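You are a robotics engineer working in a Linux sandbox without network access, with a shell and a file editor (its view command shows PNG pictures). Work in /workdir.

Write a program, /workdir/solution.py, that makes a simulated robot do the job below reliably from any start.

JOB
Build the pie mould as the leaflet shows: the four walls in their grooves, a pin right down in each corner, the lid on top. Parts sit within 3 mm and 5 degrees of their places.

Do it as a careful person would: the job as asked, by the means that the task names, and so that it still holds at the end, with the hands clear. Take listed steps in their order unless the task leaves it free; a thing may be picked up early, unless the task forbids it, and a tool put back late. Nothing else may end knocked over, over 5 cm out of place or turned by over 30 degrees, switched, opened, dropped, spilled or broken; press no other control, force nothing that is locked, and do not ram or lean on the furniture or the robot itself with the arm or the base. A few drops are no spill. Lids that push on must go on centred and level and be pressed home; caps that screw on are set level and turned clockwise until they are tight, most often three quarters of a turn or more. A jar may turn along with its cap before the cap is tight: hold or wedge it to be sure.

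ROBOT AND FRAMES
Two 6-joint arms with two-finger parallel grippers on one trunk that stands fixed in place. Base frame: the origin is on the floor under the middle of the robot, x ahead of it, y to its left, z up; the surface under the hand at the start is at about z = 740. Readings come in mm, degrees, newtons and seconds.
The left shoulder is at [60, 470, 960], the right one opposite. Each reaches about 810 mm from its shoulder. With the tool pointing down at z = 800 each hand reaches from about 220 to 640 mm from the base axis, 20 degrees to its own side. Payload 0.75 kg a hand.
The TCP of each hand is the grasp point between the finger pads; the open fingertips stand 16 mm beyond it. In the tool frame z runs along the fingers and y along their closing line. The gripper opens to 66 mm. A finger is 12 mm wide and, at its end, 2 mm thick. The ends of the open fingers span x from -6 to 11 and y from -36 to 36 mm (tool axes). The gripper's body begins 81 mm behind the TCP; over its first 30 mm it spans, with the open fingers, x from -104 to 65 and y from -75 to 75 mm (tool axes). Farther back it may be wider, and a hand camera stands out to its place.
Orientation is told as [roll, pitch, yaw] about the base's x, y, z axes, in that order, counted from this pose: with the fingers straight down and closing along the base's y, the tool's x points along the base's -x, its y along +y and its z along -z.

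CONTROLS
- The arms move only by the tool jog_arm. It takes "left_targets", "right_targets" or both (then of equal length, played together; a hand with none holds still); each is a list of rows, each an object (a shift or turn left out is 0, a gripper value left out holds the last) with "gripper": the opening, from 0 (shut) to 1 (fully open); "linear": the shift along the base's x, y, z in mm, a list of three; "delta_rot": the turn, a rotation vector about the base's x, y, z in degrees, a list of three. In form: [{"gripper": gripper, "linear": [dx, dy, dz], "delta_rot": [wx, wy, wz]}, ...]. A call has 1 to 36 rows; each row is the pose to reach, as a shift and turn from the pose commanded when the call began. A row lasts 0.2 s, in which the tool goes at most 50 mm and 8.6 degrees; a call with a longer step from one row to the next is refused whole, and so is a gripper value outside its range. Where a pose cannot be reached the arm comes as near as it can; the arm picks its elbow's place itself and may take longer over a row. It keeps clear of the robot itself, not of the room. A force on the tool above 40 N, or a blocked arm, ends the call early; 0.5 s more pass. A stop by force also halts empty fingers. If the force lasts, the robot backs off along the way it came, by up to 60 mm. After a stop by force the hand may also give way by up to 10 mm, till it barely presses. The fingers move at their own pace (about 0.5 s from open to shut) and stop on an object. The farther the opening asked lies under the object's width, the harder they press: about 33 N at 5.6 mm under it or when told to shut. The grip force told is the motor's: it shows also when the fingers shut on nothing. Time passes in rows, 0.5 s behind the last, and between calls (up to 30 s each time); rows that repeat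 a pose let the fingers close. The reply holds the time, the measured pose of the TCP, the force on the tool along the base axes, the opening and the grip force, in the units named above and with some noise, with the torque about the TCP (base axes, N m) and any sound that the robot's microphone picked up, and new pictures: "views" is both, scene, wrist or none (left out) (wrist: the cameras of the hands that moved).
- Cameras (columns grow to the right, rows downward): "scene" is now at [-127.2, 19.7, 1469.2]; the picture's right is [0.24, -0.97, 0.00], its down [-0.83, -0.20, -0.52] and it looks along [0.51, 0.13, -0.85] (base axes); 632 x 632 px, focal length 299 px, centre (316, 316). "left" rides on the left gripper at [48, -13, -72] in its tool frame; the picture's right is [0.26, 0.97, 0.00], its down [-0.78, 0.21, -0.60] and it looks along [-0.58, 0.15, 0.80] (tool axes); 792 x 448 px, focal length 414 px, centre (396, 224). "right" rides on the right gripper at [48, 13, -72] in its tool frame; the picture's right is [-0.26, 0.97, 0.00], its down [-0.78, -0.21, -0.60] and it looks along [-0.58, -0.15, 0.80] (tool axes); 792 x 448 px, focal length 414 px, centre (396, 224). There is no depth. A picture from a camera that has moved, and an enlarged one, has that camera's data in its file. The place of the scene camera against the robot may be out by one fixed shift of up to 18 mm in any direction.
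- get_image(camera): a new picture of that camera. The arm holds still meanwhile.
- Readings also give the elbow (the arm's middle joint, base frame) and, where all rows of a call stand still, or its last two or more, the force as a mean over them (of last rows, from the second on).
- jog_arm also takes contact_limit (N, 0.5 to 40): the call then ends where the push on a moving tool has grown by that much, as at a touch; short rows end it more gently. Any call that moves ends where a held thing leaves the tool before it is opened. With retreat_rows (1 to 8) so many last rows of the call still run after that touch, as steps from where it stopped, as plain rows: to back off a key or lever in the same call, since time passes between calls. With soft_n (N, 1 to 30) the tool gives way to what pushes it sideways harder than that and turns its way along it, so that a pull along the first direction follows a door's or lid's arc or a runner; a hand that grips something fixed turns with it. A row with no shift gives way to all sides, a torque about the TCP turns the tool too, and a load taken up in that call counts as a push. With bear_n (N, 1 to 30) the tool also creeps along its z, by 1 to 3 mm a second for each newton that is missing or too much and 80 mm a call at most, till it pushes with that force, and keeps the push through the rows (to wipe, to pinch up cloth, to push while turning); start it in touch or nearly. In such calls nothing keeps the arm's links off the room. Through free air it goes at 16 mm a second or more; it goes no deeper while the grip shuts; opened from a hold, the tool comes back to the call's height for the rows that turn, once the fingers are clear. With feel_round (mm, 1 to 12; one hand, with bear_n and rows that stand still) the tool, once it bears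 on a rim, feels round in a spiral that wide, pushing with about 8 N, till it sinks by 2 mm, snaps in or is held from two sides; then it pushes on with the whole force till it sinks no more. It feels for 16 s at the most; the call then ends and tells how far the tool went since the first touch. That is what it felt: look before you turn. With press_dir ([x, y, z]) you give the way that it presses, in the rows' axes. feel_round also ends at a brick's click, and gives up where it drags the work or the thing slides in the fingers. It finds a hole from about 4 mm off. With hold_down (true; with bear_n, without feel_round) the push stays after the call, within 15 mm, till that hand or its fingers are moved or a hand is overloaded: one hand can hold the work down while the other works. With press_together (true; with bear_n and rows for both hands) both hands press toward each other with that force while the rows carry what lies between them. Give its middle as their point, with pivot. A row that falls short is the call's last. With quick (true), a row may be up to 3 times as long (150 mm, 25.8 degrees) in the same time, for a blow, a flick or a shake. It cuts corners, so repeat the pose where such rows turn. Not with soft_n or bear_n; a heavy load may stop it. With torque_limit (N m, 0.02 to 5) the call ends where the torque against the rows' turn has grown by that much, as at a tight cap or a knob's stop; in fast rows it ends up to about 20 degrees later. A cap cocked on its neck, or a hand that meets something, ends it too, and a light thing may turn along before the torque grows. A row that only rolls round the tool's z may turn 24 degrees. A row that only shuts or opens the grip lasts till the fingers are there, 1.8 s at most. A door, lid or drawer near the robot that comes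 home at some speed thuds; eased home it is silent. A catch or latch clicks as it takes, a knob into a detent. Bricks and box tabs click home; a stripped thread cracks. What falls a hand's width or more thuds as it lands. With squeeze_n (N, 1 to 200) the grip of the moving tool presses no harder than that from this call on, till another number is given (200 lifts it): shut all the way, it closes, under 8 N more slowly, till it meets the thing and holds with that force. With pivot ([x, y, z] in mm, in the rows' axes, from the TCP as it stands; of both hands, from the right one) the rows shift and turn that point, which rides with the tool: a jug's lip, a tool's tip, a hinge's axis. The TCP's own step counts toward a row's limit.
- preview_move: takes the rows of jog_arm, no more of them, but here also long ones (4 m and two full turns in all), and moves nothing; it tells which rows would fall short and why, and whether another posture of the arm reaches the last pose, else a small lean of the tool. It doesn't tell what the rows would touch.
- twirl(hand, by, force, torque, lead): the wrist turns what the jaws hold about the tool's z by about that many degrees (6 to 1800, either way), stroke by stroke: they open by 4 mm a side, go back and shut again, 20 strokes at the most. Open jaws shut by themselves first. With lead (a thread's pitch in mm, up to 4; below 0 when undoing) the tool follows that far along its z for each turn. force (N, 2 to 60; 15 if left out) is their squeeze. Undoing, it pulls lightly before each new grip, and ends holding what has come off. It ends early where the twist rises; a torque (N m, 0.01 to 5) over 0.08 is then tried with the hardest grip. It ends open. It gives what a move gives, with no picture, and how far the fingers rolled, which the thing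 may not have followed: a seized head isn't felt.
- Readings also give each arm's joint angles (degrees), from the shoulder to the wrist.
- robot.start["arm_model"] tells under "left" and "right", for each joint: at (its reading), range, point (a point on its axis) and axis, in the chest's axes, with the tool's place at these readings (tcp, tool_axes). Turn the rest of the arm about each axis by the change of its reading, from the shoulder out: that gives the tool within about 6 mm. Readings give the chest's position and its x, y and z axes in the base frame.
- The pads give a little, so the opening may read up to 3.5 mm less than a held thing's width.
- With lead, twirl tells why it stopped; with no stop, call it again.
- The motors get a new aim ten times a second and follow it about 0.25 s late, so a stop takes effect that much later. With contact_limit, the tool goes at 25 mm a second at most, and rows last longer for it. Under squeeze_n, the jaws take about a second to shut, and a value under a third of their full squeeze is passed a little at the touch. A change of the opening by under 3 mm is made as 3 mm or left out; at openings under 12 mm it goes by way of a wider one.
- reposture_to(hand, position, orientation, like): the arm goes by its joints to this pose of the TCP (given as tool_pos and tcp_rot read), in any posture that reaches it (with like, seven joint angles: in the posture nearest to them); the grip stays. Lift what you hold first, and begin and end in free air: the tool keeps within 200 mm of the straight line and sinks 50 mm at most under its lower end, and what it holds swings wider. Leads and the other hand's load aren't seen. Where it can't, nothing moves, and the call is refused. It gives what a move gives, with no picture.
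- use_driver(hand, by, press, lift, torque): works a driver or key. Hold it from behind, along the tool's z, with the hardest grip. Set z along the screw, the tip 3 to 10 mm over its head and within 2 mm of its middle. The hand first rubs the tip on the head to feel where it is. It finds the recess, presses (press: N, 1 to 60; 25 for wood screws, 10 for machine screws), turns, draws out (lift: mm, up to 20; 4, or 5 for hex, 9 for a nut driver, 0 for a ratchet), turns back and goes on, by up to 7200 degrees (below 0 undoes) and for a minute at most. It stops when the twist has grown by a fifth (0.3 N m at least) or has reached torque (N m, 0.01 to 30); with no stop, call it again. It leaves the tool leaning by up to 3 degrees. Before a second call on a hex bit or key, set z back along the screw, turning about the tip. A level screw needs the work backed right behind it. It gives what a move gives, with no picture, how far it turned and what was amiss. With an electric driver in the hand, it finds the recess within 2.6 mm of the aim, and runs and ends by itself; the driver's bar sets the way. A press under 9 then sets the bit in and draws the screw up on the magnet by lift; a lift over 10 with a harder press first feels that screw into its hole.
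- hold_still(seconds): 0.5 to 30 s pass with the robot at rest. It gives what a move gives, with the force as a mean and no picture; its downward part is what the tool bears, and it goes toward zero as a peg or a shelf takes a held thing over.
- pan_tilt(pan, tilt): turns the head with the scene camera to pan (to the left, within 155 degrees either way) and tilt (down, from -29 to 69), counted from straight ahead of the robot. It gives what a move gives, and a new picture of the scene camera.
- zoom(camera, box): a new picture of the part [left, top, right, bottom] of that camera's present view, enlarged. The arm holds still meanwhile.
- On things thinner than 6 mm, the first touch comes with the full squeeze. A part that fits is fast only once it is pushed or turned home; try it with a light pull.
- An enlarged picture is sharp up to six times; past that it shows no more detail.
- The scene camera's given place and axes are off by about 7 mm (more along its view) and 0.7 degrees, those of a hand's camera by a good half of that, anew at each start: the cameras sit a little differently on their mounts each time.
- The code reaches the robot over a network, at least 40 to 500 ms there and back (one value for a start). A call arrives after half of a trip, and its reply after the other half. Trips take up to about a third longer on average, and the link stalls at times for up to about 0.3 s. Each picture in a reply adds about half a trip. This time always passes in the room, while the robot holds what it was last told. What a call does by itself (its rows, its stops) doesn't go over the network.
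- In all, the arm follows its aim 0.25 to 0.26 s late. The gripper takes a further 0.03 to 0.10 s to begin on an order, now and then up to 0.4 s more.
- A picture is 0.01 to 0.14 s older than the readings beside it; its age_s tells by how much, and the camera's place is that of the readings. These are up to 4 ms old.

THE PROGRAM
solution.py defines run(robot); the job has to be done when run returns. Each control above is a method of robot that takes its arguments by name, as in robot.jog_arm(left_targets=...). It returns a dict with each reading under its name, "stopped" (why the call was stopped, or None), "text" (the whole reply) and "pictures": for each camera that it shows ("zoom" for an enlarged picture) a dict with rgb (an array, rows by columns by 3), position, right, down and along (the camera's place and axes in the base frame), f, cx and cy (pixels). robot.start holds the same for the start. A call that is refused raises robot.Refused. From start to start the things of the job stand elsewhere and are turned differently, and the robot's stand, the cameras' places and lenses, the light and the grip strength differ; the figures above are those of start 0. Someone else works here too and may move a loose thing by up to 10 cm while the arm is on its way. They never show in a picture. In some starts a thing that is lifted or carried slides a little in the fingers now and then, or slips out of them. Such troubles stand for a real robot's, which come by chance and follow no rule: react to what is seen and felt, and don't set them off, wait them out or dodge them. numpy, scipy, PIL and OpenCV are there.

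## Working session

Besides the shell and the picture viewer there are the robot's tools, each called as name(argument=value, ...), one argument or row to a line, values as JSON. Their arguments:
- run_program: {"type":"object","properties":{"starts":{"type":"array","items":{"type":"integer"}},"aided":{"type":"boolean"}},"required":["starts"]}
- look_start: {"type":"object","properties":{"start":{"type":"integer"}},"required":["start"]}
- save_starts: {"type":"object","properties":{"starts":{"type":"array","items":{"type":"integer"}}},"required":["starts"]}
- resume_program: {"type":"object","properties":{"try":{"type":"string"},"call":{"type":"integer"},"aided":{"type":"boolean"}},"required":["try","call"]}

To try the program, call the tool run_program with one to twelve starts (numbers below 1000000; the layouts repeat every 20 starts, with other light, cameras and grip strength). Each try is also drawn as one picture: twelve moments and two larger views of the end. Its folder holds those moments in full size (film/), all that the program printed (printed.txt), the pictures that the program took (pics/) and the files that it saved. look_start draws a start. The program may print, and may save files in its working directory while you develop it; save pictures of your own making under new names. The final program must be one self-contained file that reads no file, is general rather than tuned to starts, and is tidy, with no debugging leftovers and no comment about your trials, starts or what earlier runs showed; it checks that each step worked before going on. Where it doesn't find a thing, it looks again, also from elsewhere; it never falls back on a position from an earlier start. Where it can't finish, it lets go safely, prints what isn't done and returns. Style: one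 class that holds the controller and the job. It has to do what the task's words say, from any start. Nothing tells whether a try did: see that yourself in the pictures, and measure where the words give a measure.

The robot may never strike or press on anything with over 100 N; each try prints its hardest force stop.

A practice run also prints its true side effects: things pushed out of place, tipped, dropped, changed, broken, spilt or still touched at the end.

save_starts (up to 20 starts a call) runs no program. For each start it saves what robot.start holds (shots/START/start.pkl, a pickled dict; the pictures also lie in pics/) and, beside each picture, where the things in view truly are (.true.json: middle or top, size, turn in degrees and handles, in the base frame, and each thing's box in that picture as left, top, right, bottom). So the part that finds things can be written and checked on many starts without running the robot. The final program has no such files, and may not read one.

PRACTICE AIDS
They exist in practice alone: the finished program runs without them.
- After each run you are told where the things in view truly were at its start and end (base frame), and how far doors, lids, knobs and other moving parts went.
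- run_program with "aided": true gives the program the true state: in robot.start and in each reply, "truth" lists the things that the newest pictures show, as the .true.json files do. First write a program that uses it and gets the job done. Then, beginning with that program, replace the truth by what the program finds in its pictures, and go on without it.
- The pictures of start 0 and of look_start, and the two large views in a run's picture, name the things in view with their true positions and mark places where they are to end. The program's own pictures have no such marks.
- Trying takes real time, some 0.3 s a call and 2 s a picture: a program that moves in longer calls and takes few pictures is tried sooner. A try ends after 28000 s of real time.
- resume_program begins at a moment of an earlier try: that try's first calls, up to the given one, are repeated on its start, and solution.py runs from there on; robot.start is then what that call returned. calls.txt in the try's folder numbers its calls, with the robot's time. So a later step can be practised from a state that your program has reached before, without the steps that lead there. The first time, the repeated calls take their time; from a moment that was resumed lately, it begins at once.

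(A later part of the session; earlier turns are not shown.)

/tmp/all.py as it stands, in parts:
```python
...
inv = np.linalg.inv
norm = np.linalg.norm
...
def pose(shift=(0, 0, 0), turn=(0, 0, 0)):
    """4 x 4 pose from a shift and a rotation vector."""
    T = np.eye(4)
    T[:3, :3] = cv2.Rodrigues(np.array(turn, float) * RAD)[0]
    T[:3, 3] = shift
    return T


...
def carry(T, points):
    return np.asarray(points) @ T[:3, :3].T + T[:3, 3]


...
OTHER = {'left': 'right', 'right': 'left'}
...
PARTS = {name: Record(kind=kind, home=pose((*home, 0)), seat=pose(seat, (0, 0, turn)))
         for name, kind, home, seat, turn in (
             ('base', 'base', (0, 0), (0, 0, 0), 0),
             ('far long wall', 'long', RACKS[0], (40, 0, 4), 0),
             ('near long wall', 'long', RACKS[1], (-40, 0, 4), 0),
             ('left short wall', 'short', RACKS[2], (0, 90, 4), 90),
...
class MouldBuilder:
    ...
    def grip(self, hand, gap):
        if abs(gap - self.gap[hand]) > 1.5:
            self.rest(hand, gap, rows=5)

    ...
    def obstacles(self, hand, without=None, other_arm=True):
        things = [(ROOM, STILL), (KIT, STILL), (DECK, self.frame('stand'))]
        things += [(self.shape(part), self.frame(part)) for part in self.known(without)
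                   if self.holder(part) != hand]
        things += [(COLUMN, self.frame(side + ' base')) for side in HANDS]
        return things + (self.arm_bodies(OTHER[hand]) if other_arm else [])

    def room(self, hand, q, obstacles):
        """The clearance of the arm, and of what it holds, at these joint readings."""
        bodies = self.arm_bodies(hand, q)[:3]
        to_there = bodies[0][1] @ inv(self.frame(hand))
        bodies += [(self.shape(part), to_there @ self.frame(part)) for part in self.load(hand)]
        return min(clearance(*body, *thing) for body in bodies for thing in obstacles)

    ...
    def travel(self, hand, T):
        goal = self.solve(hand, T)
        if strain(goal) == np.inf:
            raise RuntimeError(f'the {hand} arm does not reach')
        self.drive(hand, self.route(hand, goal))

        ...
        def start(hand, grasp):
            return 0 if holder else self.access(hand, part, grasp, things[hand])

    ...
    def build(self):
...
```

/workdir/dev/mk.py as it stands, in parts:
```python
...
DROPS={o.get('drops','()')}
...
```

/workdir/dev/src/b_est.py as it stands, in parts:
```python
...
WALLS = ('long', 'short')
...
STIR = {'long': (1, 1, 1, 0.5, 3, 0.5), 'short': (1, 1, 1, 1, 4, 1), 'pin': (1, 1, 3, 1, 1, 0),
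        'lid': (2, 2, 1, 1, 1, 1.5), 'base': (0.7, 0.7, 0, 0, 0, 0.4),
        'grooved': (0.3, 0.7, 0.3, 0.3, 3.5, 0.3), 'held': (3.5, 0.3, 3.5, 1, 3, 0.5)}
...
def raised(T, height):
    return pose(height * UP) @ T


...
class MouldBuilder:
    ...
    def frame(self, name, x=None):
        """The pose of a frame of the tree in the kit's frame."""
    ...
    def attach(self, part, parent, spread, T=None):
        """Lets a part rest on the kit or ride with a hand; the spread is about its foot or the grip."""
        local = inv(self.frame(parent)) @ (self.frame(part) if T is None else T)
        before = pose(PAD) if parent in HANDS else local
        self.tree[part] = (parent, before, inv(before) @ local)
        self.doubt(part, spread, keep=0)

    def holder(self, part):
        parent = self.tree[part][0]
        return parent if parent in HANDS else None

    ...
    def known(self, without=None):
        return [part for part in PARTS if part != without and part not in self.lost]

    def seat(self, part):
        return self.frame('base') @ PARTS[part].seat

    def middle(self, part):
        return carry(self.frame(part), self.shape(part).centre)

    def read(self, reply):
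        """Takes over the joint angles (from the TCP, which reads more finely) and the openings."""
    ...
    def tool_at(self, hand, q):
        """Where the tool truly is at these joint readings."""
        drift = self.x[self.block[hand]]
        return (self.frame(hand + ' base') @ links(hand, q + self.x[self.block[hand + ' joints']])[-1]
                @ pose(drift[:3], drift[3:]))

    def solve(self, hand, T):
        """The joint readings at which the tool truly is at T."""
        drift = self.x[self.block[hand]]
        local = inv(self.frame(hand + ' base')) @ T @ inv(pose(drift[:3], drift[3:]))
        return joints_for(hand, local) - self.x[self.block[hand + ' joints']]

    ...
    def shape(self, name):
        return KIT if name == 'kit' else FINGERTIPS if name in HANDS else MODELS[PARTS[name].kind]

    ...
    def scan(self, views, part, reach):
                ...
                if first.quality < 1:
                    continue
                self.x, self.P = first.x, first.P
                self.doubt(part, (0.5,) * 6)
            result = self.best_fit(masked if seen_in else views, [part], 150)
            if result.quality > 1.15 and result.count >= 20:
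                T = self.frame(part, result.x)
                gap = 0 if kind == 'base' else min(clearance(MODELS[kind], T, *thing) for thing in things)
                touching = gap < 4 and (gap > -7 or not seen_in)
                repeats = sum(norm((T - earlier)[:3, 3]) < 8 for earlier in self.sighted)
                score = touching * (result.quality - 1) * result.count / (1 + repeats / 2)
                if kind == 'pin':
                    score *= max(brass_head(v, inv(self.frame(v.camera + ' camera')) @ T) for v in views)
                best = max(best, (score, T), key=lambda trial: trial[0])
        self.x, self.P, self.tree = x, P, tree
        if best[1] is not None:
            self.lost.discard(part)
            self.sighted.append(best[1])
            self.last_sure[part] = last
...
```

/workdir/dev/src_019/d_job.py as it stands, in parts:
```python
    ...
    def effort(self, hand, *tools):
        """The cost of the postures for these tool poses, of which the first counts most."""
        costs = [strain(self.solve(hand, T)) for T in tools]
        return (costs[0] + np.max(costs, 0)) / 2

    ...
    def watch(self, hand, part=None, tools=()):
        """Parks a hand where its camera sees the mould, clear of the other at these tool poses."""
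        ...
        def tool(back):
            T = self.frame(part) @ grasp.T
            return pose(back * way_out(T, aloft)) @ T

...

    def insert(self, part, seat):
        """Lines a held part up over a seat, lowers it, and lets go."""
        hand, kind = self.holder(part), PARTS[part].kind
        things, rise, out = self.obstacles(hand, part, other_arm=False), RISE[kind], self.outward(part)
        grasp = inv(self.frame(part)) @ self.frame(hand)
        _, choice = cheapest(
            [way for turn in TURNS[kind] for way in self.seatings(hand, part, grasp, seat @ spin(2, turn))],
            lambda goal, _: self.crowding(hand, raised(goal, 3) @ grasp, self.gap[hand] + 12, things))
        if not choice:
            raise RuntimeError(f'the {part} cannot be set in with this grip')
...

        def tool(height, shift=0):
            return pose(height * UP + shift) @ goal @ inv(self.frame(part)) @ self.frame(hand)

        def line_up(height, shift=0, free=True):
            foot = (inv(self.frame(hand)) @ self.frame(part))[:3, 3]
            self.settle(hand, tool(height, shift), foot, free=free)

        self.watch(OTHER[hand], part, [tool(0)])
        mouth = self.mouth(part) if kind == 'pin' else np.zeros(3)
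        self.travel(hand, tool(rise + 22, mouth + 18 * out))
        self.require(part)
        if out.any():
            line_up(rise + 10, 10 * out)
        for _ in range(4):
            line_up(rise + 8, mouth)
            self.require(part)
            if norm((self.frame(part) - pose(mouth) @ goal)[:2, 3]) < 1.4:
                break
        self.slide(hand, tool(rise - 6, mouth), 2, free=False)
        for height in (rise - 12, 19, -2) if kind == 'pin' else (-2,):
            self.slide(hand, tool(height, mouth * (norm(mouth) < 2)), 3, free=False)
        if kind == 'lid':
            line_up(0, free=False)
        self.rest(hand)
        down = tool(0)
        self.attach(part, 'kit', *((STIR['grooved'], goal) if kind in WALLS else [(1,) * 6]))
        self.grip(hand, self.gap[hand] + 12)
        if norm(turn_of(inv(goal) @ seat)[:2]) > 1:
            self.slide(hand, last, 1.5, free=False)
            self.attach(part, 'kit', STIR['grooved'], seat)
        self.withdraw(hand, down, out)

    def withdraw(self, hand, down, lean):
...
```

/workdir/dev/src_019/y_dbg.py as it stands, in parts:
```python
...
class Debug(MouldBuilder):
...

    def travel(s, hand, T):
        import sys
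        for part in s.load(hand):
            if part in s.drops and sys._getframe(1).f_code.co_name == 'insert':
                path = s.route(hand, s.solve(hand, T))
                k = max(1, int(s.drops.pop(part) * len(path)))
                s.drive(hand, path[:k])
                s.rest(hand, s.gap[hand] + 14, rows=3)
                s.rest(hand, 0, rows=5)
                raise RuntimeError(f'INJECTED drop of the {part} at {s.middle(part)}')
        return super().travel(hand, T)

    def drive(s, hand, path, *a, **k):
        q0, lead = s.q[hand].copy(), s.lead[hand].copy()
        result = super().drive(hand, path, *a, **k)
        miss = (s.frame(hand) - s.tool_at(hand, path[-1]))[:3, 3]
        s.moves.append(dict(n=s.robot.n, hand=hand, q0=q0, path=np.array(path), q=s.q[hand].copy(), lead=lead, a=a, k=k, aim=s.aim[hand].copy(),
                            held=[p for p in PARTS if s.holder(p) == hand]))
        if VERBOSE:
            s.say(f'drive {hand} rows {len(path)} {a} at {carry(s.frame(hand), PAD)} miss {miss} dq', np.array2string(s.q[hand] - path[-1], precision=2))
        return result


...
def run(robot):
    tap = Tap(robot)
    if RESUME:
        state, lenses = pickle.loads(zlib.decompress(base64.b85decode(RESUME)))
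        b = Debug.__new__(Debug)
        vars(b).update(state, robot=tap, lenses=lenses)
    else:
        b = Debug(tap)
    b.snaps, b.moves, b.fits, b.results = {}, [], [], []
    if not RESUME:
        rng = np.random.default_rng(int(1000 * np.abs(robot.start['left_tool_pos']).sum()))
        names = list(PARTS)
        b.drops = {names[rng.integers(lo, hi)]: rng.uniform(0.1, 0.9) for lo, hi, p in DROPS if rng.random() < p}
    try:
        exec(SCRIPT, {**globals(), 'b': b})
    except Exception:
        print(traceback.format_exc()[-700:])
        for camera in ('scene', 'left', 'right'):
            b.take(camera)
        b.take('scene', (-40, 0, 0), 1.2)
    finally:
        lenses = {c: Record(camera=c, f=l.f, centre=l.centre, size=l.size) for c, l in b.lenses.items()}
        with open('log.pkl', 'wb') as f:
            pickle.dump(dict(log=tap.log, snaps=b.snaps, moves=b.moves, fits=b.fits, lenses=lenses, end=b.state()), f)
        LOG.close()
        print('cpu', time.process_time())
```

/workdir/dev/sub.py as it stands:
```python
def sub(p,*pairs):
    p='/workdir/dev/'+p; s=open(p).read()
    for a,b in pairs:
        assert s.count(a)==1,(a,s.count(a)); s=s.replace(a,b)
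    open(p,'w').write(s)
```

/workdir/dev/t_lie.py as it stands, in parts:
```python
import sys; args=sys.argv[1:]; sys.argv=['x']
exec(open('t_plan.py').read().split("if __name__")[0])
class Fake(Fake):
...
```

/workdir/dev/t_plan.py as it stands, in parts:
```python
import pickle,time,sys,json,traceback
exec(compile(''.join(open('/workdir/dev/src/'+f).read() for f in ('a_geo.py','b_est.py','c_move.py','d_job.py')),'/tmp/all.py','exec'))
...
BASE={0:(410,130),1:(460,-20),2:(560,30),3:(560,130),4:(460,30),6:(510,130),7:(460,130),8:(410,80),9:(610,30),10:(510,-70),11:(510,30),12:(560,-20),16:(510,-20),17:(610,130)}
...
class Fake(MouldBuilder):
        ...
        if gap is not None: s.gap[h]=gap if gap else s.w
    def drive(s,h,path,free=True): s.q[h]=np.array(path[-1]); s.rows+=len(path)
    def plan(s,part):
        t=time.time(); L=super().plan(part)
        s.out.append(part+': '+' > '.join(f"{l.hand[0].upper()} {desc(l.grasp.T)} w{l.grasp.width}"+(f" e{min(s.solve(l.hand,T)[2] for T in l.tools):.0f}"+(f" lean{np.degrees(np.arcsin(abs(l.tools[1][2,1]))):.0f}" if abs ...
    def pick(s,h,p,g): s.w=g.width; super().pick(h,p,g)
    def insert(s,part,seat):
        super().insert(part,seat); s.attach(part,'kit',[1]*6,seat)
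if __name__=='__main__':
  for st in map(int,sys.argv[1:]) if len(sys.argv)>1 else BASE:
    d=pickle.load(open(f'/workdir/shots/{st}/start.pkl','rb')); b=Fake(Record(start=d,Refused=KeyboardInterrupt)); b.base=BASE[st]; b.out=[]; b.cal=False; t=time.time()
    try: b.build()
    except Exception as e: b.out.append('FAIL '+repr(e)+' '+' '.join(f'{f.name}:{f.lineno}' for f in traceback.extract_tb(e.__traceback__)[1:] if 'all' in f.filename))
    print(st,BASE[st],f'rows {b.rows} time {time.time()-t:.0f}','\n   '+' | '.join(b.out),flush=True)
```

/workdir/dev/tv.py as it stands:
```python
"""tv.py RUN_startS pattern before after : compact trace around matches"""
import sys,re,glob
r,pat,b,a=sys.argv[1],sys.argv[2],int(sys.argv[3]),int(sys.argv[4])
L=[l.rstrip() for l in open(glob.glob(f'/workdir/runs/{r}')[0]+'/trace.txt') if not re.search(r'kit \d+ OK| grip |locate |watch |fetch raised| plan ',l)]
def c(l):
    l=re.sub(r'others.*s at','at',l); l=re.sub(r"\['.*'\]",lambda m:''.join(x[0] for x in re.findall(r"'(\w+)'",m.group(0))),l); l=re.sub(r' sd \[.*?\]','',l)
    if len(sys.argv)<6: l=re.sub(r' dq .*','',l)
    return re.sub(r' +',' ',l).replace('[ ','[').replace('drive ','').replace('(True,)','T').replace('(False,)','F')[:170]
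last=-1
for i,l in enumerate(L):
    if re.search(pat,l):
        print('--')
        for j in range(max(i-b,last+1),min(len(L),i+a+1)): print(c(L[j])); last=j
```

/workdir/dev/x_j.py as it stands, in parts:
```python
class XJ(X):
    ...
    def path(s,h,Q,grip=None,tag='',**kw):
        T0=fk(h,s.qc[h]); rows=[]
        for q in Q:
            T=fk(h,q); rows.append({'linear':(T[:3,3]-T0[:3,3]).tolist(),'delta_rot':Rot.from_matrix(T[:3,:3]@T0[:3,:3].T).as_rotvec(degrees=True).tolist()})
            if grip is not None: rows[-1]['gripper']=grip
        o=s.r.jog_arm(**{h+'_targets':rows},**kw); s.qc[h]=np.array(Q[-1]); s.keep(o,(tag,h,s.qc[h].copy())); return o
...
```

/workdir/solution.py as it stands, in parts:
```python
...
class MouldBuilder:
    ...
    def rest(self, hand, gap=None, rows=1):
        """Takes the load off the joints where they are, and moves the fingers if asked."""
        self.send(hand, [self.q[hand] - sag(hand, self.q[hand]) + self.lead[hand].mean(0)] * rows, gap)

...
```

```bash
cd /workdir/dev && python3 - <<'EOF'
from sub import sub
sub('src/b_est.py',
("""                touching = gap < 4 and (gap > -7 or not seen_in)
""","""                possible = gap < 4 and (gap > -7 or not seen_in) and all(
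                    norm(carry(T - self.frame(twin), self.shape(part).centre)) > 25
                    for twin in self.known(part) if PARTS[twin].kind == kind)
"""),
("score = touching * (","score = possible * ("),
('''"""Lets a part rest on the kit or ride with a hand; the spread is about its foot or the grip."""''',
 '''"""Lets a part ride with the kit, base or a hand; the spread is about its foot or the grip."""'''),
)
sub('src/d_job.py',
("""        self.attach(part, 'kit', *((STIR['grooved'], goal) if kind in WALLS else [(1,) * 6]))
""","""        self.attach(part, 'base', *((STIR['grooved'], goal) if kind in WALLS else [(1,) * 6]))
"""),
("""            self.attach(part, 'kit', STIR['grooved'], seat)
""","""            self.attach(part, 'base', STIR['grooved'], seat)
"""),
("""        self.attach(part, 'kit', STIR['grooved'], seat)

""","""        self.attach(part, 'base', STIR['grooved'], seat)

"""),
('''    def insert(self, part, seat):
''','''    def way_round(self, part, last):
        """Tool poses that take a small part round the open mould, not over it, toward the last."""
        hand, base, side = self.holder(part), self.frame('base'), np.sign(PARTS[part].seat[1, 3])
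        x, y, _ = carry(inv(base), self.middle(part))
        load, stops = carry(inv(self.frame(hand)), self.middle(part)), []
        things = self.obstacles(hand, other_arm=False)
        for share, corner, needed in ((0.3, (-110, -90 * side, 0), x > -90 and y * side < 0),
                                      (0.7, (-105, 115 * side, 0), y * side < 90)):
            T = self.tool_at(hand, self.q[hand] + share * (self.solve(hand, last) - self.q[hand]))
            T = pose((carry(base, corner) - carry(T, load)) * (1, 1, 0)) @ T
            stops += [T for T in (raised(T, 10), raised(T, 60)) if needed and side and self.effort(hand, T) < 6
                      and self.room(hand, self.solve(hand, T), things) > 20][:1]
        return stops

    def insert(self, part, seat):
'''),
("""        self.watch(OTHER[hand], part, [tool(0)])
        mouth = self.mouth(part) if kind == 'pin' else np.zeros(3)
        self.travel(hand, tool(rise + 22, mouth + 18 * out))
""","""        stops = self.way_round(part, tool(rise + 22)) if self.tries[part] < 6 else []
        self.watch(OTHER[hand], part, stops + [tool(0)])
        mouth = self.mouth(part) if kind == 'pin' else np.zeros(3)
        for T in stops + [tool(rise + 22, mouth + 18 * out)]:
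            self.travel(hand, T)
"""),
)
sub('t_plan.py',
("""    def drive(s,h,path,free=True): s.q[h]=np.array(path[-1]); s.rows+=len(path)
""","""    def drive(s,h,path,free=True):
        for q in path:
            s.q[h]=np.array(q)
            for p in s.load(h):
                if PARTS[p].kind in('pin','short'):
                    m=s.middle(p); s.carried=getattr(s,'carried',0)+1
                    if abs(m[0])<60 and abs(m[1])<85: s.over=getattr(s,'over',Counter()); s.over[p]+=1
        s.rows+=len(path)
    def way_round(s,*a): return [] if os.environ.get('DIRECT') else super().way_round(*a)
"""),
("import pickle,time","import os,pickle,time"),
("""f'rows {b.rows} time {time.time()-t:.0f}','\\n   '+' | '.join(b.out),""","""f'rows {b.rows} time {time.time()-t:.0f} carried {b.carried} over',dict(getattr(b,'over',{})),'\\n   '+' | '.join(b.out) if os.environ.get('V') else '',"""),
)
EOF
export OMP_NUM_THREADS=1; (DIRECT=1 python3 t_plan.py 0 1 4 9 10 17 > /tmp/p1.txt 2>&1 & python3 t_plan.py 0 1 4 9 10 17 > /tmp/p2.txt 2>&1; wait; cat /tmp/p1.txt /tmp/p2.txt | grep -v "is built" | cut -c1-200)
```

```text
0 (410, 130) rows 1409 time 19 carried 534 over {'right short wall': 15, 'far left pin': 10, 'near left pin': 22} 
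1 (460, -20) rows 1469 time 24 carried 567 over {'far left pin': 13, 'near left pin': 7} 
4 (460, 30) rows 1313 time 17 carried 481 over {'right short wall': 8, 'far left pin': 12, 'near left pin': 8} 
9 (610, 30) rows 1599 time 19 carried 639 over {'far left pin': 32, 'near left pin': 6} 
10 (510, -70) rows 1401 time 19 carried 586 over {'right short wall': 16, 'far left pin': 24, 'near left pin': 6} 
17 (610, 130) rows 1578 time 19 carried 574 over {'right short wall': 17, 'far left pin': 34, 'near left pin': 6} 
0 (410, 130) rows 1420 time 19 carried 545 over {} 
1 (460, -20) rows 1463 time 23 carried 561 over {'near left pin': 7} 
4 (460, 30) rows 1326 time 16 carried 494 over {'right short wall': 13, 'far left pin': 2} 
9 (610, 30) rows 1615 time 18 carried 655 over {} 
10 (510, -70) rows 1400 time 18 carried 585 over {} 
17 (610, 130) rows 1604 time 19 carried 600 over {'right short wall': 14} 
```

```bash
cd /workdir/dev && cat > t_dbg.py <<'EOF'
import sys; args=sys.argv[1:]; sys.argv=['x']
exec(open('t_plan.py').read().split("if __name__")[0])
class F(Fake):
    def way_round(s,part,last):
        hand=s.holder(part); e0=s.effort; r0=s.room; log=[]
        s.effort=lambda *a:(log.append(('e',round(float(min(e0(*a),99)),1),s.solve(a[0],a[1]).round().tolist())),e0(*a))[1]
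        s.room=lambda *a:(log.append(('r',round(r0(*a)))),r0(*a))[1]
        st=super().way_round(part,last); del s.effort,s.room
        if part==want: print(part,hand,len(st),log)
        return st
for st,want in ((4,'right short wall'),(17,'right short wall'),(1,'near left pin')):
    d=pickle.load(open(f'/workdir/shots/{st}/start.pkl','rb')); b=F(Record(start=d,Refused=KeyboardInterrupt)); b.base=BASE[st]; b.out=[]; b.cal=False
    b.build()
EOF
OMP_NUM_THREADS=1 python3 t_dbg.py | cut -c1-500
```

```text
right short wall left 1 [('e', 0.0, [38.0, 31.0, 97.0, 35.0, 52.0, -57.0]), ('r', -4), ('e', 0.0, [38.0, 26.0, 95.0, 32.0, 58.0, -52.0]), ('r', 35), ('e', 99.0, [66.0, 75.0, 11.0, -14.0, 90.0, 30.0]), ('e', 99.0, [66.0, 71.0, 11.0, -14.0, 95.0, 29.0])]
The mould is built.
right short wall left 1 [('e', 0.0, [22.0, 41.0, 80.0, 25.0, 57.0, -55.0]), ('r', -12), ('e', 0.0, [22.0, 36.0, 78.0, 23.0, 63.0, -51.0]), ('r', 26), ('e', 99.0, [51.0, 75.0, 11.0, -19.0, 82.0, 26.0]), ('e', 99.0, [51.0, 71.0, 11.0, -19.0, 86.0, 25.0])]
The mould is built.
near left pin right 0 [('e', 99.0, [64.0, 64.0, 11.0, -8.0, 91.0, 37.0]), ('e', 99.0, [64.0, 59.0, 11.0, -8.0, 96.0, 36.0])]
The mould is built.
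```

```bash
cd /workdir/dev && python3 - <<'EOF'
import re
p='src/d_job.py'; s=open(p).read()
a=s.index('    def way_round('); b=s.index('    def insert(')
s=s[:a]+'''    def way_round(self, part, last):
        """Tool poses that take a small part round the open mould, not over it, toward the last."""
        hand, base, side = self.holder(part), self.frame('base'), np.sign(PARTS[part].seat[1, 3])
        load, things = carry(inv(self.frame(hand)), self.middle(part)), self.obstacles(hand, other_arm=False)
        x, y, _ = carry(inv(base), self.middle(part))

        def corner(alongs, shares):
            for along, share, height in itertools.product(alongs, shares, (10, 60)):
                T = self.tool_at(hand, self.q[hand] + share * (self.solve(hand, last) - self.q[hand]))
                T = pose([*(carry(base, (-105, along * side, 0)) - carry(T, load))[:2], height]) @ T
                if self.effort(hand, T) < 8 and self.room(hand, self.solve(hand, T), things) > 20:
                    return [T]
            return []

        return ((corner((-90, -50), (0.3, 0)) if x > -90 and y * side < 0 else [])
                + (corner((115, 80, 40), (0.7, 1)) if side and y * side < 90 else []))

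'''+s[b:]
open(p,'w').write(s)
EOF
export OMP_NUM_THREADS=1; (python3 t_plan.py 0 1 2 3 4 6 7 > /tmp/p1.txt 2>&1 & python3 t_plan.py 8 9 10 11 12 16 17 > /tmp/p2.txt 2>&1; wait; cat /tmp/p1.txt /tmp/p2.txt | grep -v "is built" | cut -c1-200); python3 tv.py 019_start81 'work_on raised.*out of reach' 7 0 | cut -c1-150;  python3 tv.py 019_start81 'work_on raised.*does not reach' 8 0 | cut -c1-150; python3 tv.py 019_start83 'work_on raised.*leaning' 6 0 | cut -c1-150 | head -8
```

```text
0 (410, 130) rows 1420 time 20 carried 545 over {} 
1 (460, -20) rows 1464 time 24 carried 561 over {} 
2 (560, 30) rows 1520 time 20 carried 583 over {'right short wall': 4} 
3 (560, 130) rows 1509 time 14 carried 640 over {} 
4 (460, 30) rows 1344 time 16 carried 512 over {'far left pin': 2} 
6 (510, 130) rows 1521 time 14 carried 640 over {} 
7 (460, 130) rows 1364 time 16 carried 530 over {} 
8 (410, 80) rows 1562 time 18 carried 641 over {} 
9 (610, 30) rows 1615 time 18 carried 655 over {} 
10 (510, -70) rows 1404 time 18 carried 589 over {} 
11 (510, 30) rows 1510 time 20 carried 557 over {'right short wall': 3} 
12 (560, -20) rows 1551 time 21 carried 577 over {'right short wall': 1} 
16 (510, -20) rows 1516 time 22 carried 579 over {} 
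17 (610, 130) rows 1632 time 17 carried 618 over {} 
--
[175 406s] gap 65.9
[176 412s] left rows 27 () at [-117.6 -97.6 59.6] miss [-1.3 -3.4 7.2]
[179 412s] fit#97 srl right short wall 1 OK q 1.54 n 264 m 247 chi 1 at [-71.2 -45.6 24.9] turn [36.3 110.8 -115.3] | err [-0.4 -0.4 0.3] tilt 89.5/90
[180 416s] gap 45.0
[181 419s] left rows 8 T at [-115.4 -97. 33.1] miss [0.7 -2.3 1.2]
[183 421s] reach raised RuntimeError('the left arm fell short: out of reach')
[183 421s] pick raised RuntimeError('the left arm fell short: out of reach')
[183 421s] work_on raised RuntimeError('the left arm fell short: out of reach')
--
[190 440s] fetch right short wall
[191 455s] left rows 7 () at [-35.9 214.3 225.6] miss [0.9 1.1 0.3]
[191 455s] gap 65.9
[191 455s] pick right right short wall
[191 455s] reach right right short wall
[191 455s] gap 65.9
[191 455s] reach raised RuntimeError('the right arm does not reach')
[191 455s] pick raised RuntimeError('the right arm does not reach')
[191 455s] work_on raised RuntimeError('the right arm does not reach')
--
[166 397s] fit#90 sl right short wall 1 OK q 1.56 n 299 m 287 chi 1 at [22.3 42. 76.6] turn [21.5 -110.1 -123.2] | err [-0. 0.7 0.4] tilt 84.0/85 yaw 
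[166 397s] review
[166 397s] fit#91 sl far long wall 1 OK q 1.45 n 207 m 173 chi 4 at [40.4 -0. 3.6] turn [-9.4 0.2 -179.7] | err [0.1 -0.1 -0.5] tilt 6.0/6 yaw 90.0
[166 397s] work_on far long wall
[166 397s] straighten far long wall
[166 397s] straighten raised RuntimeError('no hand reaches the leaning far long wall')
[166 397s] work_on raised RuntimeError('no hand reaches the leaning far long wall')
```

```bash
cd /workdir/dev && python3 - <<'EOF'
p='src/y_dbg.py'; s=open(p).read()
a=s.index('    def travel(s, hand, T):'); b=s.index('    def drive(s, hand, path')
s=s[:a]+s[b:]
s=s.replace('''        q0, lead = s.q[hand].copy(), s.lead[hand].copy()
''','''        for part in s.load(hand):
            if part == 'far long wall' and s.base_shift is not None:
                s.attach('base', 'kit', (0.3, 0.3, 0, 0, 0, 0.1), pose(s.base_shift) @ s.frame('base'))
                print('INJECTED base error', s.base_shift)
                s.base_shift = None
            if part in s.drops:
                s.drops[part] -= len(path)
                if s.drops[part] <= 0:
                    super().drive(hand, path[:max(1, len(path) + s.drops.pop(part))], free=False)
                    s.rest(hand, s.gap[hand] + 14, rows=3)
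                    s.rest(hand, 0, rows=5)
                    raise RuntimeError(f'INJECTED drop of the {part} at {s.middle(part)}')
        q0, lead = s.q[hand].copy(), s.lead[hand].copy()
''')
s=s.replace("rng.uniform(0.1, 0.9) for lo, hi, p in DROPS if rng.random() < p}","int(rng.integers(6, 80)) for lo, hi, p in DROPS if rng.random() < p}\n        b.base_shift = np.r_[rng.uniform(-50, 0), rng.uniform(-70, 70), 0] if DROPS and rng.random() < 0.3 else None")
open(p,'w').write(s)
EOF
cp -r src src_020; python3 mk.py ov=0 v=1 limit=1800 "drops=((1,5,1),(5,10,1))"; python3 -c "import ast;ast.parse(open('/workdir/solution.py').read())"
```

```text
(no output)
```

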